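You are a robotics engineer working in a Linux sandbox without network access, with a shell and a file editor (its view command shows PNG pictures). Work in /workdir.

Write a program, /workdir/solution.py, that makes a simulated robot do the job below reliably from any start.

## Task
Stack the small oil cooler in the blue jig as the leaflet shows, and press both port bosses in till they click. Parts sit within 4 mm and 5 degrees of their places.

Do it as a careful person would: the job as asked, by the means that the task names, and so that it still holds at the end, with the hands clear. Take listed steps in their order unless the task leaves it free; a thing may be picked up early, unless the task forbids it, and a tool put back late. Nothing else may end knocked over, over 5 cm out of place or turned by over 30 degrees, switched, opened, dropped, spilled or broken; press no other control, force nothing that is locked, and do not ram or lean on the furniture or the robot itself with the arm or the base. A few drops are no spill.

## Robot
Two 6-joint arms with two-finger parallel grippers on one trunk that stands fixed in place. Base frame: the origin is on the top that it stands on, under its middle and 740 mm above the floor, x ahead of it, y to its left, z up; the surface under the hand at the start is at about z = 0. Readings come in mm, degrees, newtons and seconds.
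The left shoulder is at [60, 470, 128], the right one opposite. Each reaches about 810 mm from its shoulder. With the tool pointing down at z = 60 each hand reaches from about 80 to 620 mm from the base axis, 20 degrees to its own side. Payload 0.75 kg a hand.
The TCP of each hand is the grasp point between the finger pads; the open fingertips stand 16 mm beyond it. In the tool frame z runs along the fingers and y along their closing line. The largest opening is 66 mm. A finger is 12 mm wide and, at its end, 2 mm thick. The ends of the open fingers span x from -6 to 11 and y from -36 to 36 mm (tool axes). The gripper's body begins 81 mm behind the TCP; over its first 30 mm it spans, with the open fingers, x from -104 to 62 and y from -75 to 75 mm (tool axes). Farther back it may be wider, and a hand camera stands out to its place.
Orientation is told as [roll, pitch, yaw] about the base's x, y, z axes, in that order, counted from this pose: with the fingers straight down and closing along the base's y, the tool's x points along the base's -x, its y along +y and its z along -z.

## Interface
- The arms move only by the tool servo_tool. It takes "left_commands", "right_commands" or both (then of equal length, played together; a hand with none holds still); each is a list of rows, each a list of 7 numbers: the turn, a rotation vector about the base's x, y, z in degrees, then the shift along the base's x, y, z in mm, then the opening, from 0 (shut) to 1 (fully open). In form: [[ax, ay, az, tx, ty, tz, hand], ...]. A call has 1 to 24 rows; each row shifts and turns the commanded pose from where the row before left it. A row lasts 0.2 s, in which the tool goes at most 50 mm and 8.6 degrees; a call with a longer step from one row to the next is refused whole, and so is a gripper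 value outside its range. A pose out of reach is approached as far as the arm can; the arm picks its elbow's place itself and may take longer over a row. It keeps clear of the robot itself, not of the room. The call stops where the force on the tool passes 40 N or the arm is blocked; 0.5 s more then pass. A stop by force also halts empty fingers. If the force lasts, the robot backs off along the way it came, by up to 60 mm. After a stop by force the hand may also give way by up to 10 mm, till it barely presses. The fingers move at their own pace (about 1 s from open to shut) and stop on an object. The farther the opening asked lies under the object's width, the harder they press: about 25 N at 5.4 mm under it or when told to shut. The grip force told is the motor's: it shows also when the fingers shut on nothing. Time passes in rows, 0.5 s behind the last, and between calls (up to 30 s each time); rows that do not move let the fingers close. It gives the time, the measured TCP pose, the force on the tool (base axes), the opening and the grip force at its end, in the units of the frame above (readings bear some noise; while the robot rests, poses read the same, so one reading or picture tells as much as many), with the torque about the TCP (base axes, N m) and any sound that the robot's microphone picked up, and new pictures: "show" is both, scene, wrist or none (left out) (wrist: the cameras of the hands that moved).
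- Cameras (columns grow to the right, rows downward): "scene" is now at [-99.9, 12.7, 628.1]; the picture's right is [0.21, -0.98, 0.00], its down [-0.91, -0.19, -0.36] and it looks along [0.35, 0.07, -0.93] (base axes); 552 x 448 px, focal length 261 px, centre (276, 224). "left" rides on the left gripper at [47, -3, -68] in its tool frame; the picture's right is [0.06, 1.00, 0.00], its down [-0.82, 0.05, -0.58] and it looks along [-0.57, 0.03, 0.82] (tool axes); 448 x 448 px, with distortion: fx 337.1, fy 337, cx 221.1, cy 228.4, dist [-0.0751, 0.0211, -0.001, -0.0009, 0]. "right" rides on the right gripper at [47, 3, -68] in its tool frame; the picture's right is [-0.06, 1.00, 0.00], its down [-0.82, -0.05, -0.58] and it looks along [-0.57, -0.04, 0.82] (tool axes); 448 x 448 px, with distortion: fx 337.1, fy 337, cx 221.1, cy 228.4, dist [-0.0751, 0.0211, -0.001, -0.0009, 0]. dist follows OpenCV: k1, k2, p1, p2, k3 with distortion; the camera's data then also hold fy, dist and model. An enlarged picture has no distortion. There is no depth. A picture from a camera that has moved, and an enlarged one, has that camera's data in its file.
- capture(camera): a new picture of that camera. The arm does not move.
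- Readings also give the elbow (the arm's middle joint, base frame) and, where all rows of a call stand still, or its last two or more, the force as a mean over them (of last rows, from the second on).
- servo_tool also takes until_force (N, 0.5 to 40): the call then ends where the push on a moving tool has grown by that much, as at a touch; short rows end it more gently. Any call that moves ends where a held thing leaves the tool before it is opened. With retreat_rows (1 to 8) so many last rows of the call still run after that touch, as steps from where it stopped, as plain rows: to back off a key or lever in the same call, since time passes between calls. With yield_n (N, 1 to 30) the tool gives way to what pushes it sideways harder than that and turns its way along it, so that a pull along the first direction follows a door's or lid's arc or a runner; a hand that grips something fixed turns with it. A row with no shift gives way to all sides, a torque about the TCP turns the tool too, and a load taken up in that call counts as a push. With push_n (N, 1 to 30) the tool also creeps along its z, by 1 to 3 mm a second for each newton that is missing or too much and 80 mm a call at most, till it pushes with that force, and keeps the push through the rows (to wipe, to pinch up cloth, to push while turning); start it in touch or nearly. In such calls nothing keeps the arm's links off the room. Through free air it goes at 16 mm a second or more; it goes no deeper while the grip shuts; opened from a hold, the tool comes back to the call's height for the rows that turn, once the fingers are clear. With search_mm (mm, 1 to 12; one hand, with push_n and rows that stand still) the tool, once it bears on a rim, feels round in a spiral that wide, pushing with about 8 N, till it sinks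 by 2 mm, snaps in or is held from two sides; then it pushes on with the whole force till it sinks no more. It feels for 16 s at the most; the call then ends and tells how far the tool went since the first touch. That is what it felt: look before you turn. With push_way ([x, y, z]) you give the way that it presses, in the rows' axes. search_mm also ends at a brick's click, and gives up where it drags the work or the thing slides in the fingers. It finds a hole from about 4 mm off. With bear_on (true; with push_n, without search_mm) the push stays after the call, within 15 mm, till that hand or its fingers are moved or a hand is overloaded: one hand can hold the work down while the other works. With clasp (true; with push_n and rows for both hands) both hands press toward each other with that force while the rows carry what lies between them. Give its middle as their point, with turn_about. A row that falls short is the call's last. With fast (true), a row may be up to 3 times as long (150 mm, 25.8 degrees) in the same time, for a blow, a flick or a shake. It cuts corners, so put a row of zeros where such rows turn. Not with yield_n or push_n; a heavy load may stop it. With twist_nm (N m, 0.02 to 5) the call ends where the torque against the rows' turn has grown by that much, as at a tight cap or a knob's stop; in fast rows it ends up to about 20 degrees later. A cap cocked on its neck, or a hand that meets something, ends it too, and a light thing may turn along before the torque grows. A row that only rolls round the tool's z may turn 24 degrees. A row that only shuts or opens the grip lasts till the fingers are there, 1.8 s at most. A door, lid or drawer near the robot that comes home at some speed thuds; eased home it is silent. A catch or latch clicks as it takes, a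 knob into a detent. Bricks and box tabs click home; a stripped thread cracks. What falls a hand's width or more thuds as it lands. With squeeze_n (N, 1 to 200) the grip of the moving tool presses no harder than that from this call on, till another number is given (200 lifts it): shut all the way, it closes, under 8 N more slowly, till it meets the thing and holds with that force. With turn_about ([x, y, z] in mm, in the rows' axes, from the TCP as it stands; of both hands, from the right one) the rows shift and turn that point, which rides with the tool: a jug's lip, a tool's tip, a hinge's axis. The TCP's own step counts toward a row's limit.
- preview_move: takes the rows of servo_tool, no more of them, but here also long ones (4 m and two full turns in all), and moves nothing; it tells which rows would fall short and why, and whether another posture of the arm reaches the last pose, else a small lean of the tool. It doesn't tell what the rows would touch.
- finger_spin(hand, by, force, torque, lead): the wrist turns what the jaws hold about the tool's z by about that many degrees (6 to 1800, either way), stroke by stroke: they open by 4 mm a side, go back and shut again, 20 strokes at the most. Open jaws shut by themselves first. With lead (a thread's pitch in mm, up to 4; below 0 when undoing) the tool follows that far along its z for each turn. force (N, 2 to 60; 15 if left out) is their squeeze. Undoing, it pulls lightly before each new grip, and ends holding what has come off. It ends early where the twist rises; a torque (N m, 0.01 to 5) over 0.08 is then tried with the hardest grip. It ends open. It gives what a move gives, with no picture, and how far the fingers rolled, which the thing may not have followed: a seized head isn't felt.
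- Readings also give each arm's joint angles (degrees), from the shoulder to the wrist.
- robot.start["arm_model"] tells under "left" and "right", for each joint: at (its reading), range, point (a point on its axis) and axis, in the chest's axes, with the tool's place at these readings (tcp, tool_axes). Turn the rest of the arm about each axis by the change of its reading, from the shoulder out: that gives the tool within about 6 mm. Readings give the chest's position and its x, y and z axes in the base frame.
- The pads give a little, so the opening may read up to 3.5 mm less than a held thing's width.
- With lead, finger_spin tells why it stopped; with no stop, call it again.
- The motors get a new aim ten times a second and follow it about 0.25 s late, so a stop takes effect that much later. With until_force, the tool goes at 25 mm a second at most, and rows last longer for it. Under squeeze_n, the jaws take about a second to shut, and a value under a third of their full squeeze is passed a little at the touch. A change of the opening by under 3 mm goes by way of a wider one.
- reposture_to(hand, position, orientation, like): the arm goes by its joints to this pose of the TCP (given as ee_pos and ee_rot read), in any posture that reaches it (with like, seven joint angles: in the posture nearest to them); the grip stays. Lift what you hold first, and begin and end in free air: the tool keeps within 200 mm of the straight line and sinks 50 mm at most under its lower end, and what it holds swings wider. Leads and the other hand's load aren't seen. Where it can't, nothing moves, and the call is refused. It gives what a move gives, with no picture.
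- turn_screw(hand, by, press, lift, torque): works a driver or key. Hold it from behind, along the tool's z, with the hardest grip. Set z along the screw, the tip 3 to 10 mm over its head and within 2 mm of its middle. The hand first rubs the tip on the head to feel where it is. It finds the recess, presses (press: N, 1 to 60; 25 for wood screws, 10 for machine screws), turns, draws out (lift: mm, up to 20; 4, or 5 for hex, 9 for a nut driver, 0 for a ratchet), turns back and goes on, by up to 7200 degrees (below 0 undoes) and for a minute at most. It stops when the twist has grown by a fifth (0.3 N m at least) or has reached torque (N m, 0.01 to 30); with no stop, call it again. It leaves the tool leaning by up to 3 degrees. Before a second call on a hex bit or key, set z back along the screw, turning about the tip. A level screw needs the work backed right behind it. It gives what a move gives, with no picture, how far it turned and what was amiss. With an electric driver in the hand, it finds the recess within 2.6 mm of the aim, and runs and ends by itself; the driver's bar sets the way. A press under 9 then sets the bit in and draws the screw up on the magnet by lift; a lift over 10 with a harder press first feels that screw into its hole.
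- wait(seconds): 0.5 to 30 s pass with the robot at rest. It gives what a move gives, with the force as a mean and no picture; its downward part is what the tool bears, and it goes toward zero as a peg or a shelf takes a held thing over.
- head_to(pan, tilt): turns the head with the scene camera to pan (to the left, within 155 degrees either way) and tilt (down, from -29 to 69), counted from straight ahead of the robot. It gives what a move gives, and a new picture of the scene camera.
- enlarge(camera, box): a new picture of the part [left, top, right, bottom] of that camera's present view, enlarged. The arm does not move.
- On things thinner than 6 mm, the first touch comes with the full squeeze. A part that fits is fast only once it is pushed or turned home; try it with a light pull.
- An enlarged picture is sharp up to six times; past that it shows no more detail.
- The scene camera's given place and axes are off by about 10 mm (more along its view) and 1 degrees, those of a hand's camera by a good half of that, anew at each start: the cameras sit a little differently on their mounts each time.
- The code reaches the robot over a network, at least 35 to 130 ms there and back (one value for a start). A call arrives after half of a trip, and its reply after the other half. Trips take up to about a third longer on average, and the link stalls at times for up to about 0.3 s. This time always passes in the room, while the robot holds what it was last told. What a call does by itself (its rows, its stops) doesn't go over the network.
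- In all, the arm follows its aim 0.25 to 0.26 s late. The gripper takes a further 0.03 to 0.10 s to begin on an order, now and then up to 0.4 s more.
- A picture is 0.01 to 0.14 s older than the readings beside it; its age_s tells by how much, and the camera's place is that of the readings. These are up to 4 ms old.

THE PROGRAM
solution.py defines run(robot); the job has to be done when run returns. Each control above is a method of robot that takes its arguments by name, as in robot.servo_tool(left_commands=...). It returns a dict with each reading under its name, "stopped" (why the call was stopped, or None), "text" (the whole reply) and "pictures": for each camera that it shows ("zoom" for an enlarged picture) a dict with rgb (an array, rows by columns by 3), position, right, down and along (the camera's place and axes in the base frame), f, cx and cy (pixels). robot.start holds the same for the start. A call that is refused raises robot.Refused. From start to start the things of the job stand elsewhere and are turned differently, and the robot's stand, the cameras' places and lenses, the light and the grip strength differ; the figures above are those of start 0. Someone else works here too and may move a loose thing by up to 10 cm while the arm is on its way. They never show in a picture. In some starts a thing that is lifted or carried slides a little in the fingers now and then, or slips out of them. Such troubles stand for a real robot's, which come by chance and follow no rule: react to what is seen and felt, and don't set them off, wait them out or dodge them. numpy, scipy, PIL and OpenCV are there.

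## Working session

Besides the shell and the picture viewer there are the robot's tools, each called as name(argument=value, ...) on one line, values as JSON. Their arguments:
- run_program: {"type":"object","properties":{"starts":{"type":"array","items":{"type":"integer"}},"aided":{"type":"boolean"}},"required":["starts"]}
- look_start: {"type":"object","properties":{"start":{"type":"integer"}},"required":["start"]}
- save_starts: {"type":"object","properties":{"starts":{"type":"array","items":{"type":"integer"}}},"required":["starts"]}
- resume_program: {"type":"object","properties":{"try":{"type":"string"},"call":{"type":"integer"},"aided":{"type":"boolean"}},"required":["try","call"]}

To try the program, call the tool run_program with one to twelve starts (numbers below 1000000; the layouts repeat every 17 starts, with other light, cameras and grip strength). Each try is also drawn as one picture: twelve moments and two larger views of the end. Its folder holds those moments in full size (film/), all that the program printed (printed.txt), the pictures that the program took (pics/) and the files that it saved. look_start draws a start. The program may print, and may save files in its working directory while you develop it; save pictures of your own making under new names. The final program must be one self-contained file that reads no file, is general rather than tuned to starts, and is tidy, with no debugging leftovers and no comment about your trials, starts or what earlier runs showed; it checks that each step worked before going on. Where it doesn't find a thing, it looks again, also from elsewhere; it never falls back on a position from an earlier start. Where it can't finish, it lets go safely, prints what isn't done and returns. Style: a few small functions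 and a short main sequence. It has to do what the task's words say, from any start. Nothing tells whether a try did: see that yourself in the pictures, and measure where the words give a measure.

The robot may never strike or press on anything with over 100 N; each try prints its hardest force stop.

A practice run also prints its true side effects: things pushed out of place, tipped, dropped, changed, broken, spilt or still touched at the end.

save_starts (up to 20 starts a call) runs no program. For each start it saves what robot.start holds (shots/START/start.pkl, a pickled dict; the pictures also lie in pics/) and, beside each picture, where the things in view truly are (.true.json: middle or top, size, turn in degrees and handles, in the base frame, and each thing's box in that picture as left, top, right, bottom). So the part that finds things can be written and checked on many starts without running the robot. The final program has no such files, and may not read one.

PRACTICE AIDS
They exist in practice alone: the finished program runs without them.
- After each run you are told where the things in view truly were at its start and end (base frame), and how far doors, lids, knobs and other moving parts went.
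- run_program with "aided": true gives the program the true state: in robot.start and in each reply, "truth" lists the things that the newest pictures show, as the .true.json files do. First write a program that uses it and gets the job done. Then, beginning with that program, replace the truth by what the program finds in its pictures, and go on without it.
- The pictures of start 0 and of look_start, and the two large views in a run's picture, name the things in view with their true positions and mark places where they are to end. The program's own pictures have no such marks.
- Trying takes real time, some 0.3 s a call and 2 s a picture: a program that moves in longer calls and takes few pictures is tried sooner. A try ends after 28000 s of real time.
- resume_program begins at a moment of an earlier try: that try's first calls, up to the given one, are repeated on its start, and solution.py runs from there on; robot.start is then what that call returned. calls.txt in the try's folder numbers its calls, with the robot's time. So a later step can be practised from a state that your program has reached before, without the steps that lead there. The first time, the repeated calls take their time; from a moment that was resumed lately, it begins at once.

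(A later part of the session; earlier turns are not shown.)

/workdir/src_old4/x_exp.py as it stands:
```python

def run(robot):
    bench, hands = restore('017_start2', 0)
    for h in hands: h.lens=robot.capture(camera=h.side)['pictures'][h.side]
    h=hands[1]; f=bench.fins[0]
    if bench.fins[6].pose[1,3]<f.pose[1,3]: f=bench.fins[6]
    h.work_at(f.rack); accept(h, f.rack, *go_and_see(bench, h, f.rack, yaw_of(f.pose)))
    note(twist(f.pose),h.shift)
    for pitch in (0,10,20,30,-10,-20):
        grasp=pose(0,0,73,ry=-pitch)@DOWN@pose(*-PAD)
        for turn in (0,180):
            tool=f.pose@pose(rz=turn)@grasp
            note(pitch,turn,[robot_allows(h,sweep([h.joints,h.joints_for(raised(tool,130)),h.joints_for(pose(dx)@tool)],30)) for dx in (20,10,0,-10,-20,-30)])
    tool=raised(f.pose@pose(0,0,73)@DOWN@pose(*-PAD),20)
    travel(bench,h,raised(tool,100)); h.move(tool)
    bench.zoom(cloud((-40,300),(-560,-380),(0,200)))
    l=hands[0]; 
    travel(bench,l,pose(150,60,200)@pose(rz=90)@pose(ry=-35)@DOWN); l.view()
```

```bash
cd /workdir; cat src/g_bench.py src/h_plan.py
```

```text
# ---------------------------------------------------------------- the bench as the head camera sees it

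BASES = np.array([(60, -470), (60, 470)])
FEET = [block(pose(*base), a, a, 0, z) for base in BASES for a, z in ((190, 12), (130, 160))]
ROBOT = FEET + [block(HERE, 60, 60, 0, 900), block(HERE, 105, 105, 0, 30)]


class Thing:
    """A part with its last known pose; one that stands in a rack or in the jig keeps its pose within that."""

    def __init__(self, name, shape, local=None, rack=None):
        self.name, self.shape, self.local, self.rack = name, shape, local, rack
        self.home = rack, local     # where it was taken from
        self.spot = np.zeros(3)     # where it was last

    @property
    def pose(self):
        return self.rack.pose @ self.local if self.rack else self.local

    def lay(self, m, rack=None):
        self.local, self.rack = inv(rack.pose) @ m if rack else m, rack
        self.spot = self.spot if m is None else m[:3, 3]

    def solids(self):
        return [s @ inv(self.pose) for s in self.shape.solids]

    def outline(self, view):
        return moved(self.pose, self.shape.outline(apply(inv(self.pose), view.camera[:3, 3])))


class Bench:
    def __init__(self, robot):
        self.robot, self.levelling = robot, HERE
        self.jig, self.leaflet = Thing("jig", JIG), Thing("leaflet", LEAFLET)
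        self.wall = Thing("wall", WALL, pose(330, BASES[0, 1] - 150))       # taken to be close by till it is seen
        self.tank, self.header, self.cover = Thing("lower tank", TANK), Thing("header plate", HEADER), Thing("upper tank", COVER)
        self.bosses = [Thing(f"boss {i}", BOSS) for i in (1, 2)]
        self.racks = [Thing("tube rack", TUBE_RACK), Thing("fin rack", FIN_RACK)]
        self.tubes, self.plates, self.fins = (
            [Thing(f"{name} {i + 1}", shape, pose(x, 0, RACK_FLOOR), rack) for i, x in enumerate(places)]
            for name, shape, places, rack in (("tube", TUBE, RACK_TUBES, self.racks[0]),
                                              ("side plate", PLATE, RACK_PLATES, self.racks[0]),
                                              ("fin strip", FIN, RACK_FINS, self.racks[1])))
        self.loose = [self.tank, self.header, self.cover, *self.bosses]
        self.things = [self.jig, self.wall, self.leaflet, *self.loose, *self.racks, *self.tubes, *self.plates, *self.fins]
        self.whole = None

    def known(self, but=()):
        """The things that stand at a known place, without some and what stands in those."""
        return [t for t in self.things if (t.rack or t).local is not None and t not in but and t.rack not in but]

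    def solids(self, *but):
        return [s for t in self.known(but) for s in t.solids()]

    def group(self, thing):
        """A thing and what stands in it."""
        return [thing] + [t for t in self.things if t.rack is thing]

    def outline(self, thing):
        """The shape of a thing together with what stands in it."""
        items = [(t.shape, t.local) for t in self.group(thing)[1:]]
        return joined(thing.shape, items) if items else thing.shape

    def fit_group(self, thing, view, solids, about, spread):
        """Fits a thing with all in it, as moving with the pose about; gives what fit gives."""
        group = self.group(thing)
        edges = moved(inv(about), np.vstack([t.outline(view) for t in group]))
        return fit(edges, about, view, solids + self.solids(thing), [s @ about for t in group for s in t.solids()], spread)

    def levelled(self, picture):
        view = View(picture)
        view.camera = self.levelling @ view.camera
        return view

    def zoom(self, points):
        return self.levelled(self.robot.enlarge(camera="scene", box=self.whole.box(points))["pictures"]["zoom"])

    def zoom_on(self, shape, m, margin=15):
        return self.zoom(apply(m, shape.corners + margin * np.sign(shape.corners - (0, 0, 1))))

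    def overview(self):
        self.whole = self.levelled(self.robot.head_to(pan=0, tilt=69)["pictures"]["scene"])
        return [self.zoom(cloud((-110, 440), ys, [20])) for ys in ((-20, 490), (-490, 20))] + [self.whole]

    def find(self, things, views, solids=()):
        """Looks for the things all over the table; the best fits take their places first. Gives those not found."""
        shapes, solids = {thing: self.outline(thing) for thing in things}, [*solids, *FEET, *self.solids(*things)]
        fits, eye = {shape: scan(shape, views, solids) for shape in set(shapes.values())}, views[0].camera[:3, 3]
        for thing in things:
            thing.lay(None)
        for share, m, thing in sorted([(*fit, t) for t in things for fit in fits[shapes[t]]],
                                      key=lambda fit: (-fit[0], np.linalg.norm(fit[1][:3, 3] - fit[2].spot))):
            if thing.local is None and share > (0.45 if thing in self.racks else 0.68) and not any(
                    overlap(thing.shape, m, t.shape, t.pose) or overlap(t.shape, t.pose, thing.shape, m)
                    for t in self.known([self.leaflet, self.wall])):
                thing.lay(on_table(m, thing.shape.edges[:, 2].mean(), eye))
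        return [thing for thing in things if thing.local is None]

    def find_stance(self, boss, view, solids=()):
        """Finds how a boss rests where it has been seen, or else anywhere around where it was last."""
        shifts = [0] if boss.local is not None else cloud((-70, 0, 70), (-70, 0, 70), [0])
        solids = [*solids, *ROBOT, *self.solids(boss)]
        fits = [(*locate_boss(view, boss.spot + shift, stance, solids, range(0, 360, 12) if is_tipped(stance) else [0]), stance)
                for shift in shifts for stance in STANCES]
        note('stances', np.round(np.reshape([f[0] for f in fits], (-1, 3)).max(0) * 100))
        share, m, stance = max(fits, key=lambda fit: fit[0])
        if share > 0.56:
            boss.lay(on_table(m, 14, view.camera[:3, 3]) @ stance)

    def shows(self, thing):
        """Whether the head camera sees a part where it is taken to be; gives the pose that it sees, or None."""
        shape, m = thing.shape, thing.pose
        view = self.zoom_on(shape, m)
        seen, share, _ = fit(shape.outline(apply(inv(m), view.camera[:3, 3])), m, view, self.solids(thing), shape.solids,
                             (2.5, 2.5, 0.5, 0.5, 1, 1))
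        return seen if shape.shows(m, view, share) else None

    def find_wall(self, view):
        """The wall on the right stands where the table ends."""
        (score, m), = Plan([view], (330, -720), 330, 0, 3).search(WALL.edges, pose(330, -770), (3, 170), range(-6, 7), count=1)
        if score > 0.25:
            self.wall.lay(m)

    def survey(self):
        """Finds the jig, levels the camera by it, and finds all else; gives what is missing."""
        views = self.overview()
        share, m = max(scan(JIG, views, []), key=lambda fit: fit[0])
        if share < 0.6:
            raise Trouble("the jig is nowhere to be seen")
        close = self.zoom(apply(m, JIG.corners * 1.1))
        m = refine(JIG.edges, m, [close], own=JIG.solids, spread=(20, 20, 20, 1, 1, 5), prior=level(m, m[2, 3]))[0]
        change = level(m) @ inv(m)
        self.levelling = change @ self.levelling
        for view in views:
            view.camera = change @ view.camera
        self.jig.lay(level(m))
        self.find_wall(self.whole)
        return [thing for group in ([self.leaflet], self.loose, self.racks) for thing in self.find(group, views)]


def on_table(m, z, eye):
    """Slides a fitted pose along the line of sight to its point at height z, down onto the table."""
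    point = apply(m, (0, 0, z))
    return pose(*(eye + (point - eye) * (z - eye[2]) / (point[2] - eye[2]))[:2], rz=yaw_of(m))


# ---------------------------------------------------------------- choosing grasps and routes

# Where the pads may take each part, (along its length, height); the first is the best.
GRIPS = {TANK: [(0, 17), (-22, 17), (22, 17)], HEADER: [(0, 9), (-22, 9), (22, 9)], COVER: [(0, 18), (-18, 18), (18, 18)],
         BOSS: [(0, 17)], TUBE: [(0, 76), (0, 91), (0, 106)], PLATE: [(0, 76), (0, 91), (0, 106)], FIN: [(0, 73)],
         TURNED_FIN: [(0, 73)]}
PITCHES, LEANS = (0, 10, 20, 30, 40, -10, -20), (0, -5, 5)
TIPPED_PITCHES = -115, -90, -70, -55, -40, -35, -20, 20, 35, 45, 50, 55, 70, 90, 115
UPPER_ARM = 300.0

# A part, the hand and the grasp for it, the hand's lean as it grips, the part's turn in its seat,
# and a height from which it can come down there.
Way = namedtuple("Way", "thing hand grasp lean turn height")
# One way to hold a part at a place: the part's turn, the hand's lean, and the postures above the place and at it.
Station = namedtuple("Station", "cost turn lean high low")


def clearance(points, obstacles):
    planes = np.array(obstacles)
    return (planes[..., :3] @ points.T + planes[..., 3:]).max(1).min()


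def leeway(hand, joints):
    """Degrees to the nearest joint limit; a stretched elbow, a straight wrist and the wall count as limits."""
    heading, lean = np.sign(hand.axes[0, 2]) * joints[0], joints[1]
    top = apply(pose(*hand.points[1], rz=heading) @ pose(ry=lean), [(0, 0, UPPER_ARM)])
    return min((joints - hand.limits[0]).min(), (hand.limits[1] - joints).min(), joints[2] - 32, joints[4] - 15,
               (clearance(top, hand.wall.solids()) - 22) / 4)


def posture(hand, tool):
    """The joint angles for a pose, or None where it is not well in reach."""
    try:
        joints = hand.joints_for(tool)
    except Trouble:
        return None
    return joints if leeway(hand, joints) > 6 else None


def sweep(stops, step):
    """Postures at even steps from the first of some through the others."""
    return [q for a, b in zip(stops, stops[1:])
            for q in np.linspace(a, b, int(abs((b - a) / (1, 1, 1.3, 1.8, 1.8, 1.8)).max() / step) + 2)[1:]]


def robot_allows(hand, postures):
    """Asks the robot whether it would go through these postures without meeting itself."""
    aims = [hand.aim] + [hand.forward(q)[0] for q in postures]
    rows = [hand.row(offset(a, b)) for a, b in zip(aims, aims[1:])]
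    return "would fall short" not in hand.robot.preview_move(**{hand.side + "_commands": rows})["text"]


def above(hand, joints):
    """A posture higher up, and farther from the shoulder if it has to be; as a list of one or none."""
    tool = hand.tool_at(joints)
    outward = unit((tool[:3, 3] - hand.points[0]) * (1, 1, 0))
    found = [posture(hand, pose(*shift * outward[:2], 80) @ tool) for shift in (0, 40, 80, -40)]
    return [q for q in found if q is not None][:1]


def folded(joints):
    """The posture, on the same heading, in which the arm swings over the work and past the trunk."""
    return np.array([joints[0], -11, 93, 0, 96, joints[5]])


def routes(bench, hand, start, goal):
    """Ways from one posture to another, those first that keep arm, hand and load clear of everything."""
    middles = [], [folded(start)], [folded(goal)], [folded((start + goal) / 2)], [folded(start), folded(goal)]
    vias = [sum(parts, []) for parts in itertools.product(([], above(hand, start)), middles, ([], above(hand, goal)))]
    points, obstacles = hand.outside(), ROBOT + bench.solids()

    def cost(stops):
        track = sweep(stops, 3)
        room = np.array([min(clearance(apply(hand.tool_at(q), points), obstacles), 3 * leeway(hand, q)) for q in track])
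        return 0.15 * len(track) + 2 * (14 - room.min()).clip(0) + 0.1 * (30 - room).clip(0).sum()

    return sorted([[start, *via, goal] for via in vias], key=cost)


def travel(bench, hand, tool):
    """Takes the hand through free air to a pose."""
    hand.parked = False
    for stops in routes(bench, hand, hand.joints, hand.joints_for(tool)):
        track = sweep(stops, 4.0)
        if robot_allows(hand, track[::-1][::len(track) // 20 + 1][::-1]):
            return hand.follow([hand.joints + 0.4 * (track[0] - hand.joints)] + track)
    raise Trouble(f"the {hand.side} arm has no way there")


def opening_for(shape):
    return min(FULL_GAP, shape.size[1] + 18)


def lift_for(thing):
    """How high a part is lifted before it is carried off."""
    return 145.0 if thing.rack else 65.0


def blindness(hand, shape, place, grasp, edges, solids):
    """From 0 to 1, how little of some edges the hand's camera sees past a part that it holds at a place."""
    own = [s @ inv(place @ grasp) for s in finger_solids(shape.size[1])] + [s @ inv(place) for s in shape.solids]
    return max(0, 1 - len(hand.lens_at(place @ grasp).sight(edges, own + solids)[0]) / 100)


def stations(hand, shape, place, grasp, height, obstacles, leans=(0,)):
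    """The stations for a part in a grasp at a place, the best first."""
    found, fingers = [], finger_points(opening_for(shape))
    for turn, lean in itertools.product(range(0, 360, 20 if shape is BOSS else 180), leans):
        tool = place @ pose(rz=turn) @ grasp @ leaning(lean)
        body = min(clearance(apply(tool, BODY), obstacles), clearance(apply(tool, BODY), ROBOT) + 7,
                   apply(tool, BODY)[:, 2].min() - 8)
        tips = clearance(apply(tool, fingers), ROBOT + obstacles)
        low = posture(hand, tool) if body > 7 and tips > 2 and apply(tool, fingers)[:, 2].min() > 0 else None
        high = posture(hand, raised(tool, height - place[2, 3])) if low is not None else None
        if high is not None:
            tight = max(0, 20 - min(leeway(hand, low), leeway(hand, high))) + max(0, low[2] - 145)
            cost = max(0, 25 - body) + 2 * max(0, 12 - tips) + tight + abs(low[5]) / 30 + 3 * abs(lean)
            found.append(Station(cost, turn, lean, high, low))
    return sorted(found)


def leaning(angle):
    """A sideways lean of the tool about its pads; a part that is gripped so straightens up between them."""
    return pose(*PAD, rx=angle) @ pose(*-PAD)


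def reachable(hand, high, low, margin):
    """Whether the robot would take the hand to a station, with some margin to all sides."""
    tool = hand.tool_at(low)
    around = [posture(hand, pose(margin * x, margin * y, -margin / 3) @ tool) for x, y in ((1, 0), (0, 1), (-1, 0), (0, -1))]
    return all(q is not None for q in around) and robot_allows(
        hand, sweep([hand.joints, folded(hand.joints), folded(high), high], 30) + around)


def choose(bench, hands, things, seat, entry):
    """Picks one of some like parts, and the hand and the grasp by which it gets to a seat; None if there is no way.

    A seat with no entry is a spot on the table, for which awkward grasps will do as well.
    """
    shape, near = things[0].shape, [t for t in bench.group(bench.jig) if t not in things]
    height = max([t.pose[2, 3] + t.shape.size[2] for t in near] + [seat[2, 3]]) + 18
    grips, pitches, leans = GRIPS[shape], PITCHES, LEANS
    if not entry:
        grips = grips + [(x, grips[0][1]) for x in (-42, 42, -62, 62) if shape is not BOSS]
        height, pitches, leans = lift_for(things[0]), pitches + (50, -30), leans + (-12, 12)
        pitches = TIPPED_PITCHES if is_tipped(things[0].pose) else pitches
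    marks, solids, ways = moved(bench.jig.pose, bench.outline(bench.jig).edges), bench.solids(*things), []
    for hand, pitch, (rank, (x, z)) in itertools.product(hands, pitches, enumerate(grips)):
        grasp = pose(x, 0, z, ry=-pitch) @ DOWN @ pose(*-PAD)
        hand.work_at(bench.jig)
        ends = stations(hand, shape, seat, grasp, height, solids)
        if entry:
            ends = sorted(end._replace(cost=end.cost + 45 * blindness(
                hand, shape, seat @ pose(z=entry + 4, rz=end.turn), grasp, marks, solids)) for end in ends)
        for thing in things if ends else []:
            hand.work_at(thing.rack or thing)
            starts = stations(hand, shape, thing.pose, grasp, lift_for(thing), bench.solids(thing), leans)
            cost = abs(pitch - 4) * 0.6 + 4 * rank + 5 * hand.parked
            ways += [(cost + a.cost + b.cost, thing, hand, grasp, a, b) for a in starts[:8] for b in ends[:4]]
    verdicts = {}
    for margin, (_, thing, hand, grasp, start, end) in itertools.product((14, 7, 2), sorted(ways, key=lambda way: way[0])):
        for station in end, start:
            if (id(station), margin) not in verdicts:
                verdicts[id(station), margin] = reachable(hand, station.high, station.low, margin)
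            if not verdicts[id(station), margin]:
                break
        else:
            thing.local = thing.local @ pose(rz=start.turn)
            return Way(thing, hand, grasp, start.lean, end.turn, height)
    return None
```

```bash
cd /workdir; cat src/i_act.py src/j_main.py
```

```text
# ---------------------------------------------------------------- looking and picking

def park(bench, hand):
    hand.opening = FULL_GAP
    if not hand.parked:
        travel(bench, hand, pose(320, 0.96 * hand.points[0, 1], 260, ry=15) @ DOWN)
    hand.parked = True


def stand_back(bench, hand):
    """Takes the hand out of the head camera's view of the jig."""
    roll = hand.joints[5]
    joints = hand.joints_for(pose(290, 0.64 * hand.points[0, 1], 275) @ DOWN)
    travel(bench, hand, hand.tool_at(np.r_[joints[:5], roll]))


def tie(hand, thing, share, seen, least):
    """Ties the hand's readings to a thing that its camera has seen at some pose."""
    if share < (0.35 if thing.shape in (JIG, TUBE_RACK, FIN_RACK) or is_tipped(thing.pose) else least):
        raise Trouble(f"the {hand.side} hand does not see the {thing.name} where it was")
    hand.correct(seen, thing.pose)


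def sight_in(bench, hand, thing, view, about, spread):
    """Ties the hand more finely to a thing and all in it; spread is how far off the pose about may be."""
    seen, share, _ = bench.fit_group(thing, view, hand.solids() + FEET, about, spread)
    tie(hand, thing, share, seen @ inv(about) @ thing.pose, 0.62)


def look_at(bench, hand, point, yaw, size):
    """Takes the hand to where its camera sees a thing of some size at a point; gives the picture."""
    for turn, pitch, distance in itertools.product((0, 35, -35, 180), (-10, 0, -25, 15, -40), (2.3, 2.9)):
        sight = hand.eye[:3, 3] + (distance + size / 400) * (TIP - hand.eye[:3, 3])
        tool = pose(*point, rz=yaw + turn) @ pose(ry=-pitch) @ DOWN @ pose(*-sight)
        joints = posture(hand, tool)
        if (joints is not None and clearance(apply(tool, hand.outside()), ROBOT + bench.solids()) > 25
                and reachable(hand, joints, joints, 0)):
            hand.opening = FULL_GAP
            travel(bench, hand, tool)
            return hand.view()
    return None


def visit(bench, hand, thing, yaw):
    """Ties the hand to a thing by a view of the whole of it, unless it has been there before."""
    if hand.work_at(thing):
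        return
    shape = bench.outline(thing)
    view = look_at(bench, hand, apply(thing.pose, (0, 0, shape.edges[:, 2].mean())), yaw, shape.size[0])
    if not view:
        raise Trouble(f"the {hand.side} hand gets no view of the {thing.name}")
    solids = hand.solids() + FEET + bench.solids(thing)
    if is_tipped(thing.pose):
        middle = apply(thing.pose, RING)
        share, m = locate_boss(view, middle, pose(*-middle[:2]) @ thing.pose, solids)
        return tie(hand, thing, share, pose(*apply(m, (0, 0, middle[2])) - middle) @ thing.pose, 0.55)
    tie(hand, thing, *locate(shape, thing.pose, [view], 55, 8, solids, (8, 3, 3), lifts=(-12, 0, 12)), 0.5)
    if shape is not thing.shape:
        view.camera = hand.tool @ hand.eye
        sight_in(bench, hand, thing, view, raised(thing.pose, shape.size[2]), (4, 4, 5, 2, 2, 1))


def slide_out(bench, thing):
    """The shortest slide that frees a part which lies close in at an arm's base."""
    def cost(shift):
        corners = apply(thing.pose, thing.shape.corners) + shift
        near = np.linalg.norm(corners[:, None, :2] - BASES, axis=2).min()
        return np.linalg.norm(shift) + 5 * max(0, 128 - near) + 5 * max(0, 6 - clearance(corners, bench.solids(thing)))

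    if thing.rack or thing.pose[2, 3] > 5:
        return np.zeros(3)
    return min(cloud(range(-48, 49, 8), range(-48, 49, 8), [0]), key=cost)


def pick(bench, way):
    thing, hand, base = way.thing, way.hand, way.thing.rack or way.thing
    hand.opening = FULL_GAP
    visit(bench, hand, base, yaw_of(thing.pose))
    tool, slide = thing.pose @ way.grasp @ leaning(way.lean), slide_out(bench, thing)
    depth = thing.shape.size[2] - apply(way.grasp, TIP)[2]
    travel(bench, hand, raised(tool, depth + 45))
    hand.move(raised(tool, depth + 18))
    about = raised(thing.pose, thing.shape.size[2])
    view = hand.view(apply(about, cloud((-35, 35), (-35, 35), [0])) if thing.shape is BOSS else None)
    sight_in(bench, hand, base, view, about, (5, 5, 4, 1, 1, 2))
    hand.opening = opening_for(thing.shape)
    hand.move(raised(tool, depth + 6), 60)
    hand.settle(raised(tool, depth + 6), TIP, (1.5, 1.5, 4, 1, 1, 1))
    hand.move(tool, 60)
    hand.settle(tool, TIP, (1, 1, 1.2, 0.8, 0.8, 0.8))
    hand.grip(0)
    dbg(hand, 'gripped')
    if not hand.grips(thing):
        raise Trouble(f"the fingers missed the {thing.name}")
    before, lift = thing.pose, lift_for(thing)
    hand.thing, thing.home = thing, (thing.rack, thing.local if thing.rack else pose(*slide) @ before)
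    hand.hold = inv(hand.tool @ leaning(-way.lean)) @ before
    thing.lay(None)
    if slide.any():
        hand.move(pose(*slide[:2], 2) @ hand.tool, 40, free=False)
    track = hand.straight(raised(hand.tool, 28), 50)
    hand.follow(track + hand.straight(raised(hand.tool, lift - before[2, 3]), 150, track[-1]))
    dbg(hand, 'lifted')
    see_held(bench, hand, close_view(hand), (2, 1, 2, 1, 2.5, 1))


# ---------------------------------------------------------------- placing

SLIPS = (2, 1, 2.3, 1, 5, 9), (4, 1, 5, 1, 3, 3)        # how far a part may turn, or slide, in the fingers
NUDGES = 2 * ((0, 0), (0, 0), (0.7, 0.8), (-0.7, -0.8), (0.7, -0.8), (-0.7, 0.8))      # the aim's offset at each try


def see_held(bench, hand, view, *spreads):
    """Measures how the part sits in the fingers, by wider searches where the first fits badly; gives the covariance."""
    thing, pads = hand.thing, pose(*apply(inv(hand.hold), PAD))
    guess, eye, solids = hand.load @ pads, apply(inv(hand.load), view.camera[:3, 3]), hand.solids() + bench.solids()
    best, doubt = 0.35, covariance(spreads[0])
    for spread, shape in itertools.product(spreads, thing.shape.twins):
        if best < 0.75:
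            m, share, left = fit(moved(inv(pads), shape.outline(eye)), guess, view, solids, [s @ pads for s in shape.solids], spread)
            if share > best + 0.06:
                best, doubt, thing.shape = share, left, shape
                hand.hold = inv(hand.tool) @ shape.sharpen(m @ inv(pads), view)
    lever = np.eye(6)
    lever[:3, 3:] = np.cross(np.eye(3), pads[:3, 3]) * DEG
    return lever @ doubt @ lever.T


def close_view(hand):
    """The hand's picture, enlarged to the held part and what is next to it."""
    shape = hand.thing.shape
    return hand.view(apply(hand.load, shape.corners + (24, 10, 0) * np.sign(shape.corners)))


def measure(bench, hand, spread, slips=()):
    """Finds where the held part is over its place, by the hand's camera and, where it can tell, by the head's."""
    view, small = hand.view(), hand.thing.shape in (FIN, TURNED_FIN, BOSS)
    doubt = see_held(bench, hand, close_view(hand) if small else view, (1, 0.5, 1, 0.5, 1, 0.5), *slips)
    shape, load = hand.thing.shape, hand.load
    seen, share, rest = bench.fit_group(bench.cover if shape is BOSS else hand.place, view,
                                        hand.solids() + [s @ inv(load) for s in shape.solids], load, spread)
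    if share > 0.35:
        hand.correct(seen, load)
    if small or hand.place is not bench.jig:
        return
    doubt += (rest if share > 0.35 else covariance(spread)) + covariance((0.4, 0.4, 0.4, 0.2, 0.2, 0.2))
    load, view = hand.load, bench.zoom_on(shape, hand.load, 25 if shape is COVER else 15)
    seen, share, _ = fit(shape.outline(apply(inv(load), view.camera[:3, 3])), load, view,
                         hand.solids(True) + bench.solids(), shape.solids, doubt)
    if share > 0.45:
        hand.correct(load, seen)
    if shape is COVER:
        blocking = hand.solids(True) + [s @ inv(hand.load) for s in shape.solids]
        seen, share, _ = bench.fit_group(bench.header, view, blocking, bench.header.pose, (2, 1, 0.1, 0.1, 0.1, 0.4))
        if share > 0.5:
            bench.header.lay(seen, bench.jig)


def align(bench, hand, goal):
    """Brings the held part to the pose that goal gives, measuring anew till it is seen there."""
    allowed = np.array((1, 1, 2, 0.9, 0.9, 1.2))
    for _ in range(4):
        hand.settle(goal() @ inv(hand.hold), hand.hold[:3, 3], 0.75 * allowed)
        measure(bench, hand, (1.2, 1.2, 1, 0.4, 0.4, 0.4))
        dbg(hand, 'hover', goal())
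        if abs(offset(hand.load, goal()) / allowed).max() < 1:
            break


def lower(hand, seat, height, speed=25):
    """Lowers the held part to a height over its seat; gives the height that it has got to."""
    hand.move(raised(seat, height) @ inv(hand.hold), speed, free=False)
    dbg(hand, f'lowered {height}', seat)
    return (hand.load - seat)[2, 3]


def enter(hand, seat, entry):
    """Feeds the part into its seat by stages; tells whether it got home."""
    if lower(hand, seat, entry - 14) > entry - min(6, entry / 2):
        return False
    if entry > 40:
        if lower(hand, seat, 20, 50) > 28:
            return False
        hand.settle(raised(seat, 20) @ inv(hand.hold), hand.hold[:3, 3] + (0, 0, -40), (0.7, 3, 4, 2, 1, 2))
    return lower(hand, seat, -2, 40) < 8


def press_in(hand, seat):
    """Tries a boss lightly on its port, and presses it home if it enters; tells whether it was heard to snap."""
    hand.sounds = ""
    for height in (0, -5, -9, -13):
        if lower(hand, seat, height) > SPIGOT - 2 or "snap" in hand.sounds:
            break
    return "snap" in hand.sounds


def let_go(hand, m, rack, clear):
    """Leaves the held part at a pose, and draws the fingers up to a height."""
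    hand.grip(opening_for(hand.thing.shape))
    hand.thing.lay(m, rack)
    hand.thing = None
    hand.move(raised(hand.tool, clear - apply(hand.tool, TIP)[2]), 80)


def place(bench, hand, step, turn, height):
    """Carries the held part to a height over its seat, sets it in, and lets go."""
    thing, base = hand.thing, step.support.rack or step.support

    def seat(above=0.0, nudge=(0, 0)):
        return step.support.pose @ pose(*nudge, above) @ step.seat @ pose(rz=turn)

    hand.work_at(base)
    over = seat(height - seat()[2, 3])
    travel(bench, hand, over @ inv(hand.hold))
    see_held(bench, hand, close_view(hand), (1, 0.5, 1, 0.5, 1, 0.5), *SLIPS)
    hand.settle(over @ inv(hand.hold), hand.hold[:3, 3], (2.5, 2.5, 4, 2, 2, 2))
    # A boss would hide its port, so it first hovers beside it.
    aside = 22 * (thing.shape is BOSS) * unit(-hand.tool[:3, 0] * (1, 1, 0))
    for attempt, nudge in enumerate(NUDGES):
        hand.move(pose(*aside) @ seat(step.entry + 14) @ inv(hand.hold))
        measure(bench, hand, (4, 4, 3, 1.2, 1.2, 1.5), SLIPS if attempt else ())
        dbg(hand, 'first', seat(step.entry + 14))
        hand.move(seat(step.entry + 4, nudge) @ inv(hand.hold), 60)
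        align(bench, hand, lambda: seat(step.entry + 4, nudge))
        if not hand.grips(thing):
            raise Trouble(f"the {thing.name} has left the fingers")
        if press_in(hand, seat(0, nudge)) if thing.shape is BOSS else enter(hand, seat(0, nudge), step.entry):
            return let_go(hand, seat(), base, seat(max(thing.shape.size[2], step.entry) + 20)[2, 3])
    raise Trouble(f"the {thing.name} does not go in")


def set_down(bench, hand, m):
    """Stands the held part on the table, feeling for it."""
    travel(bench, hand, raised(m, 60) @ inv(hand.hold))
    lower(hand, m, 14, 80)
    hand.settle(raised(m, 14) @ inv(hand.hold), hand.hold[:3, 3], (3, 3, 2, 1, 1, 3))
    for height in range(10, -15, -3):
        if lower(hand, m, height) > height + 2.5:
            break
    let_go(hand, pose(*(hand.load - m)[:2, 3]) @ m, None, hand.thing.shape.size[2] + 50)


def check(bench, hand, thing):
    """Makes sure that the part has stayed in its seat, and takes note of how a broad one lies."""
    stand_back(bench, hand)
    seat, seen = thing.pose, bench.shows(thing)
    if seen is None:
        park(bench, hand)
        seen = bench.shows(thing)
    if seen is None:
        thing.lay(None)
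        raise Trouble(f"the {thing.name} is not in its place")
    note(thing.name, 'placed', 1, twist(inv(seat) @ seen))
    if thing.shape in (TANK, HEADER, COVER):
        thing.lay(level(seen, seat[2, 3]), bench.jig)


# ---------------------------------------------------------------- the job

# Parts to take one from, the thing that carries its seat, the seat on that, and the height of the seat's mouth.
Step = namedtuple("Step", "things support seat entry")
TRIES = 5


def steps(bench):
    """The leaflet's steps. Tubes go in from the right and fins from the left, away from the hand that brings them."""
    yield Step([bench.tank], bench.jig, pose(z=JIG_FLOOR), 16)
    left = np.sign(bench.tank.pose[1, 0])
    for things, places in ((bench.tubes, TUBE_SLOTS), (bench.plates, PLATE_SLOTS)):
        for x in places:
            yield Step(things, bench.tank, pose(left * x, 0, 30 - SLOT_DEPTH), SLOT_DEPTH)
    for x in FIN_GAPS:
        yield Step(bench.fins, bench.tank, pose(-left * x, 0, 30), 94)
    yield Step([bench.header], bench.tank, pose(z=110), 14)
    yield Step([bench.cover], bench.header, pose(z=HEADER_FLOOR), 6)
    bench.cover.shape = SEATED_COVER
    for x in PORTS:
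        yield Step(bench.bosses, bench.cover, pose(x, 0, 32 - SPIGOT), SPIGOT)


def make_room(bench, hands, hand):
    for other in hands:
        if other is not hand:
            park(bench, other)


def free_spots(bench, thing, stances, served):
    """Poses of a part in the clear and in one of some stances, the nearest first, at which served gives a way for it."""
    old, obstacles = thing.pose, ROBOT + bench.solids(thing)
    shifts = sorted(cloud(range(-20, 361, 25), range(-350, 351, 25), [0]), key=lambda p: np.linalg.norm(p - old[:3, 3]))
    shifts = [p for p in shifts if clearance(apply(stances[0], thing.shape.corners) + p, obstacles) > 35]
    for shift, stance in itertools.product(shifts[:40:2], stances):
        thing.lay(pose(*shift) @ stance)
        good = served()
        thing.lay(old)
        if good:
            yield pose(*shift) @ stance


def move_aside(bench, hands, thing, served, stances=None):
    """Moves a part to a spot where it can be taken, by default upright; tells whether there was a way."""
    for spot in itertools.islice(free_spots(bench, thing, stances or [pose(rz=yaw_of(thing.pose))], served), 6):
        way = choose(bench, hands, [thing], spot, 0)
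        if way:
            note('== aside', way.hand.side, thing.name, -twist(way.grasp @ DOWN)[4].round(), apply(way.grasp, PAD), way.lean, twist(thing.pose), twist(spot))
            make_room(bench, hands, way.hand)
            pick(bench, way)
            set_down(bench, way.hand, spot @ pose(rz=way.turn))
            for hand in hands:
                hand.fixes.pop(thing, None)
            return True
    return False


def bring_out(bench, hands, thing, served):
    """Stands a part where served gives a way for it; a tipped boss that no hand can tilt to is first turned."""
    def can_stand():
        return choose(bench, hands, [thing], pose(*thing.pose[:2, 3]), 0)

    if not move_aside(bench, hands, thing, served) and is_tipped(thing.pose):
        if move_aside(bench, hands, thing, can_stand, [pose(rz=turn) @ STANCES[-1] for turn in range(0, 360, 45)]):
            move_aside(bench, hands, thing, served)


def fit_in(bench, hands, step):
    """Does one step of the leaflet."""
    things = sorted([t for t in step.things if t.rack is not bench.jig], key=lambda t: t.pose[1, 3])
    things = things[::max(1, len(things) - 1)]

    def plan():
        return choose(bench, hands, things, step.support.pose @ step.seat, step.entry)

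    way = plan()
    if not way and not things[0].rack:
        bring_out(bench, hands, things[0], plan)
        way = plan()
    if not way:
        raise Trouble(f"no hand can take the {things[0].name} to its place")
    note('==', way.thing.name, way.hand.side, -twist(way.grasp @ DOWN)[4].round(), apply(way.grasp, PAD), *way[3:])
    make_room(bench, hands, way.hand)
    pick(bench, way)
    place(bench, way.hand, step, way.turn, way.height)
    check(bench, way.hand, way.thing)


def way_when_stacked(bench, hands, boss):
    """How a boss would get to the ports once the stack stands."""
    bench.things.append(Thing("stack", STACK, HERE, bench.jig))
    ways = all(choose(bench, hands, [boss], bench.jig.pose @ pose(x, 0, 160.1), SPIGOT) for x in PORTS)
    bench.things.pop()
    return ways


def free_boss(bench, hands, boss):
    """Moves a boss away from where the stack would shut it in."""
    if not way_when_stacked(bench, hands, boss):
        bring_out(bench, hands, boss, lambda: way_when_stacked(bench, hands, boss))


def put_back(bench, hand):
    """Returns the held part to where it was taken from."""
    rack, m = hand.thing.home
    if rack:
        place(bench, hand, Step([], rack, m, rack.shape.size[2] - RACK_FLOOR), 0, 145)
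    else:
        hand.work_at(hand.thing)
        set_down(bench, hand, m)


def free_hands(bench, hands):
    """Lifts the hands out of the work, puts back what they hold, and parks them."""
    for hand in hands:
        if hand.parked:
            continue
        if not (hand.thing and hand.grips(hand.thing)):
            hand.thing = None
            hand.grip(FULL_GAP)
        lowest = apply(hand.tool, hand.outside())[:, 2].min()
        for rise in np.linspace(max(150 - lowest, 30), 0, 6):
            if posture(hand, raised(hand.tool, rise)) is not None:
                hand.move(raised(hand.tool, rise), 80, free=False)
                break
        if hand.thing:
            put_back(bench, hand)
        park(bench, hand)


def search(bench, hands, missing):
    """Looks with the hands' cameras for things that the head camera did not find, first where they were last."""
    spots = [t.spot * (1, 1, 0) for t in missing if t.spot.any()] + list(cloud((40, 190, 330), (-320, -110, 110, 320), [0]))
    while missing and spots:
        spots.sort(key=lambda spot: -np.linalg.norm(spot - missing[0].spot))
        spot = spots.pop()
        hand = hands[int(spot[1] < 0)]
        make_room(bench, hands, hand)
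        hand.work_at(bench.jig)
        view = look_at(bench, hand, spot, np.degrees(np.arctan2(*(spot - hand.points[0])[1::-1])), 200)
        if view:
            bench.find(missing, [view], hand.solids())
            for boss in [thing for thing in missing if thing.shape is BOSS]:
                bench.find_stance(boss, view, hand.solids())
            missing = [thing for thing in missing if thing.local is None]
    if missing:
        raise Trouble(f"the {missing[0].name} is nowhere to be seen")


def recover(bench, hands):
    """Frees the hands after a mishap, and looks anew for the parts."""
    free_hands(bench, hands)
    if bench.jig.local is None:
        return
    loose = [t for t in bench.loose if not t.rack]
    for hand, thing in itertools.product(hands, loose):
        hand.fixes.pop(thing, None)
    bench.find(loose, bench.overview())
    for boss in [thing for thing in loose if thing.shape is BOSS]:
        bench.find_stance(boss, bench.zoom(boss.spot + cloud((-110, 110), (-110, 110), [0])))
    search(bench, hands, [thing for thing in loose if thing.local is None])
    note('recovered', [twist(t.pose)[[0, 1, 5]] for t in loose])
    for thing in [t for t in bench.things if t.local is None and t.home[0]]:
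        thing.rack, thing.local = thing.home
        if bench.shows(thing) is None:
            thing.lay(None)
            raise Trouble(f"the {thing.name} has fallen")


def persist(bench, hands, action, *what):
    """Does something, and after a mishap sorts things out and tries again."""
    for attempt in range(TRIES):
        try:
            if attempt:
                recover(bench, hands)
            return action(bench, hands, *what)
        except (Trouble, bench.robot.Refused) as trouble:
            note('!! trouble', trouble)
            if attempt == TRIES - 1:
                raise


def get_bearings(bench, hands):
    """Finds everything on the table, and ties both hands to the empty jig."""
    for hand in hands:
        park(bench, hand)
        note(hand.find_fingers())
    missing = bench.survey()
    note('missing', [t.name for t in missing])
    note(*[f"{t.name}{twist(t.pose)[[0, 1, 5]].round()}" for t in bench.known() if not t.rack])
    for hand in hands:
        visit(bench, hand, bench.jig, 90 * -np.sign(hand.points[0, 1]))
        park(bench, hand)
    search(bench, hands, [thing for thing in missing if thing is not bench.leaflet])


def assemble(bench, hands):
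    persist(bench, hands, get_bearings)
    for boss in bench.bosses:
        persist(bench, hands, free_boss, boss)
    for i, step in enumerate(steps(bench)):
        checkpoint(bench, hands, i)
        persist(bench, hands, fit_in, step)
    print("The cooler is stacked, and both bosses have clicked in.")
    note('ALL DONE')


def run(robot):
    bench = Bench(robot)
    hands = [Hand(robot, side, bench.wall) for side in ("left", "right")]
    try:
        assemble(bench, hands)
    except (Trouble, robot.Refused) as trouble:
        left = [t.name for t in bench.loose + bench.tubes + bench.plates + bench.fins if t.rack is not bench.jig]
        print(f"Not finished: {trouble}. Not in place: {', '.join(left)}.")
    try:
        free_hands(bench, hands)
    except (Trouble, robot.Refused) as trouble:
        print(f"The hands are not parked: {trouble}.")
    bench.overview()
```

```bash
cd /workdir; cat src/x_dbg.py src/x_exp.py; cat dg.py; cat fits.py
```

```text
# ---- development only
import sys,os,pickle,time,traceback,io; sys.path.insert(0,'/workdir')
from explib import Log
np.set_printoptions(precision=1,suppress=True,linewidth=200)
_log=open('log.txt','w'); _n=[0]; _rb=[None]
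def note(*a):
    print(len(_rb[0].log)-1 if _rb[0] else '',*a,file=_log,flush=True)
def dbg(hand,tag,want=None):
    r=hand.reply; s=hand.side
    note(tag,'t',r['time'],'gap',hand.gap,'F',r[s+'_wrist_force'],*(() if want is None else ('err',twist(inv(want)@hand.load))),'fix',hand.shift,hand.bias[3:],hand.sounds)
os.makedirs('fits',exist_ok=True); os.makedirs('state',exist_ok=True)
_refine,_locate,_scan,_fit=refine,locate,scan,fit; _depth=[0]
def _save(kind,edges,guess,m,share,views,solids,own,extra,sd=''):
    _n[0]+=1; v=views[0]; who=sys._getframe(2).f_code.co_name
    note(f'  fit{_n[0]:03d}',who,round(share,2),twist(inv(guess)@m),sd)
    pickle.dump(dict(kind=kind,who=who,edges=np.float32(edges),guess=guess,m=m,share=share,solids=np.float32(solids),own=own,extra=extra,png=cv2.imencode('.jpg',v.rgb,[cv2.IMWRITE_JPEG_QUALITY,98,cv2.IMWRITE_JPEG_SAMPLING_FACTOR,cv2.IMWRITE_JPEG_SAMPLING_FACTOR_444])[1],camera=v.camera,focal=v.focal,centre=v.centre,dist=v.dist),open(f'fits/{_n[0]:03d}.pkl','wb'))
def refine(edges,guess,views,solids=(),own=(),*a,**k):
    r=_refine(edges,guess,views,solids,own,*a,**k)
    if not _depth[0] and sys._getframe(1).f_code.co_name not in('<listcomp>','<genexpr>','find_fingers'): _save('refine',edges,guess,r[0],r[1],views,solids,own,(a,k))
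    return r
def fit(edges,guess,view,solids,own,spread):
    _depth[0]+=1; r=_fit(edges,guess,view,solids,own,spread); _depth[0]-=1
    if not _depth[0]: _save('fit',edges,guess,r[0],r[1],[view],solids,own,spread,np.sqrt(np.diag(r[2])))
    return r
def locate(shape,guess,views,span,turn,solids=(),*a,**k):
    _depth[0]+=1; r=_locate(shape,guess,views,span,turn,solids,*a,**k); _depth[0]-=1
    if not _depth[0]: _save('locate',shape.edges,guess,r[1],r[0],views,solids,shape.solids,(span,turn,a,k))
    return r
def scan(*a,**k):
    _depth[0]+=1; r=_scan(*a,**k); _depth[0]-=1; note('scan',a[0].size,[round(float(s),2) for s in np.sort([s for s,m in r])[::-1][:3]]); return r
def _named(): return {k:v for k,v in globals().items() if isinstance(v,Shape) or k in('Bench','Hand','Thing','View')}
class _P(pickle.Pickler):
    def persistent_id(s,o):
        if o is _rb[0]: return 'robot'
        if isinstance(o,(Shape,type)):
            for k,v in s.names.items():
                if v is o: return k
class _U(pickle.Unpickler):
    def persistent_load(s,k): return _rb[0] if k=='robot' else globals()[k]
def checkpoint(bench,hands,tag):
    bench.whole.lab=bench.whole.slopes=None
    p=_P(open(f'state/{tag}.pkl','wb')); p.names=_named(); p.dump((bench,hands)); note('checkpoint',tag)
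def restore(run,tag): return _U(open(f'/workdir/runs/{run}/state/{tag}.pkl','rb')).load()
_run=run
def run(robot):
    _rb[0]=rb=Log(robot); rb.note=note; t=time.process_time()
    try: _run(rb)
    except Exception: note(traceback.format_exc()); print(traceback.format_exc()[-300:])
    note('cpu',round(time.process_time()-t)); rb.save()

def assemble(bench, hands):
    _B.append(bench)
    persist(bench, hands, get_bearings)
    persist(bench, hands, fit_in, Step([bench.header], bench.jig, pose(z=JIG_FLOOR), 14))
    persist(bench, hands, fit_in, Step([bench.cover], bench.header, pose(z=HEADER_FLOOR), 6))
    bench.cover.shape = SEATED_COVER
    for i, x in enumerate(PORTS):
        step = Step(bench.bosses, bench.cover, pose(x, 0, 32 - SPIGOT), SPIGOT)
        checkpoint(bench, hands, i)
        if i == DROP:
            try:
                things = [t for t in step.things if t.rack is not bench.jig]
                way = choose(bench, hands, things, step.support.pose @ step.seat, step.entry); hand = way.hand
                note('== DROP', way.thing.name)
                make_room(bench, hands, hand); pick(bench, way)
                for a in (75, -75, 60, -60, 50, -50, 40, -40):
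                    t = hand.tool @ pose(*PAD, ry=a) @ pose(*-PAD)
                    if posture(hand, t) is not None and clearance(apply(t, BODY), ROBOT + bench.solids()) > 10 and apply(t, BODY)[:, 2].min() > 15:
                        hand.move(t); break
                hand.grip(FULL_GAP)
            except Trouble as e: note('!! trouble', e)
            persist(bench, hands, recover)
        persist(bench, hands, fit_in, step)
    note('ALL DONE')
DROP = 1

_press_in, _done, rng, _B = press_in, set(), np.random.default_rng(), []
def peek(bench, hand):
    keep = hand.hold, hand.shift, hand.bias, dict(hand.fixes)
    view = close_view(hand)
    see_held(bench, hand, view, (1.5, 0.5, 1.5, 0.5, 3, 0.5))
    load = hand.load
    seen, share, _ = bench.fit_group(bench.cover, hand.view(), hand.solids() + [s @ inv(load) for s in BOSS.solids], load, (1.5, 1.5, 1.5, .4, .4, .4))
    hand.correct(seen, load); load = hand.load
    hand.hold, hand.shift, hand.bias, hand.fixes = keep
    return load, share
def press_in(hand, seat):
    bench = _B[0]
    if hand.thing not in _done:
        _done.add(hand.thing)
        note('PECKS', hand.side, hand.joints, 'toolx', hand.tool[:3, 0])
        for k in range(9):
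            s = seat @ pose(*rng.normal(0, 0.6, 2)); hand.sounds = ''
            t = raised(s, SPIGOT + 3) @ inv(hand.hold)
            hand.move(t, 25); hand.settle(t, hand.hold[:3, 3], (0.6, 0.6, 1.2, 1, 1, 3), 2)
            a = twist(inv(seat) @ hand.load)
            hand.move(raised(s, 2.5) @ inv(hand.hold), 25, free=False)
            b = twist(inv(seat) @ hand.load); f = hand.reply[hand.side + '_wrist_force']
            c, share = peek(bench, hand); c = twist(inv(seat) @ c); w = []
            if b[2] > 4.8 and 'snap' not in hand.sounds:
                for d in ((1.2, 0), (0, 1.2), (-1.2, 0), (0, -1.2)):
                    hand.move(raised(s @ pose(*d), 2.5) @ inv(hand.hold), 25, free=False); w.append(twist(inv(seat) @ hand.load)[:3])
                    if w[-1][2] < 4.8: break
            note('PECK', twist(inv(seat) @ s)[:2], a[:3], b[[0, 1, 2, 4]], f, 'seen', c[[0, 1, 2, 4]], round(share, 2), *w, hand.sounds)
            if 'snap' in hand.sounds: break
            hand.move(raised(s, SPIGOT + 5) @ inv(hand.hold), 25, free=False)
    ok = 'snap' in hand.sounds or _press_in(hand, seat)
    if ok:
        c, share = peek(bench, hand); note('SEATED', twist(inv(seat) @ hand.load), twist(inv(seat) @ c), share)
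    return ok
import sys,glob,re
def digest(d,full):
    out=[]; cur=None; t0=0
    for l in open(d+'/log.txt'):
        w=l.split()
        if len(w)<2: 
            continue
        if w[1]=='==':
            name=re.sub(r' ?(strip|plate|tank)','',' '.join(w[2:]).split('[')[0]).replace(' left ','L').replace(' right ','R').replace('.0','').replace(' ','').replace('-0','0')
            cur=[name,0,'']; out.append(cur)
        elif w[1]=='first' and cur: cur[1]+=1
        elif 'placed' in w and cur:
            i=w.index('placed'); v=[float(x) for x in re.findall(r'-?\d+\.?\d*',' '.join(w[i+1:]))]
            if v[0]<0.6 or abs(v[1])>1.6 or abs(v[2])>2.5 or full: cur[2]+=f'<{v[0]:.2f} {v[1]:.1f} {v[2]:.1f}>'
        elif w[1]=='!!':
            s=' '.join(w[2:])
            if s.startswith('heard'): s=s[7:]
            out.append([f'\n   !!{w[0]} '+s[:110] if s!='snap' else 'snap',0,''])
        elif w[1] in('recovered','ALL','cpu') or 'Trouble' in l[:30] or 'Error' in w[0] or 'Refused' in w[0] or (w[1]=='missing' and len(w[2])>2): out.append(['\n   '+l.strip()[:200] if w[1] not in('cpu','ALL') else ' '.join(w),0,''])
    print(d.split('/')[-1],' '.join(n+(f'x{k}' if k>1 else '')+s for n,k,s in out))
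full='full' in sys.argv
for a in sys.argv[1:]:
    for d in sorted(glob.glob(f'/workdir/runs/{a}*'),key=lambda d:(d.split('_')[0],int(d.split('start')[-1]))): digest(d,full)
import sys
from dev import *
globals().update(load('a_geom','b_vision'))
from mont import mont
def getfit(run,n):
    d=pickle.load(open(glob.glob(f'runs/{run}*/fits/{n:03d}.pkl')[0] if '/' not in run else f'{run}/fits/{n:03d}.pkl','rb'))
    v=View(dict(rgb=cv2.imdecode(d['png'],1),f=d['focal'][0],fy=d['focal'][1],cx=d['centre'][0]+.5,cy=d['centre'][1]+.5,dist=d['dist']),d['camera']); d['view']=v; d['solids']=list(np.float64(d['solids'])); return d
def show(d,s=1.0,m=None,edges=None,raw=False):
    m=d['m'] if m is None else m; v=d['view']; e=d['edges'] if edges is None else edges
    im=draw(v,moved(m,e)[:0 if raw else None],d['solids']+[x@inv(m) for x in d['own']],s)
    return im
if __name__=='__main__':
    raw='raw' in sys.argv; a=[x for x in sys.argv[1:] if x!='raw']; run='runs/'+a[0]; cols=int(a[1]); s=float(a[2]); ims=[]
    for n in a[3:]:
        if ':' in n: run,n=n.split(':'); run='runs/'+run
        for k in range(int(n.split('-')[0]),int(n.split('-')[-1])+1):
            d=getfit(run,k); im=show(d,s,raw=raw); cv2.putText(im,f"{k} {d['who']} {d['share']:.2f}",(4,16),0,.5,(0,255,255),1); ims.append(im)
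    mont(ims,'tmp/a.png',cols)
```

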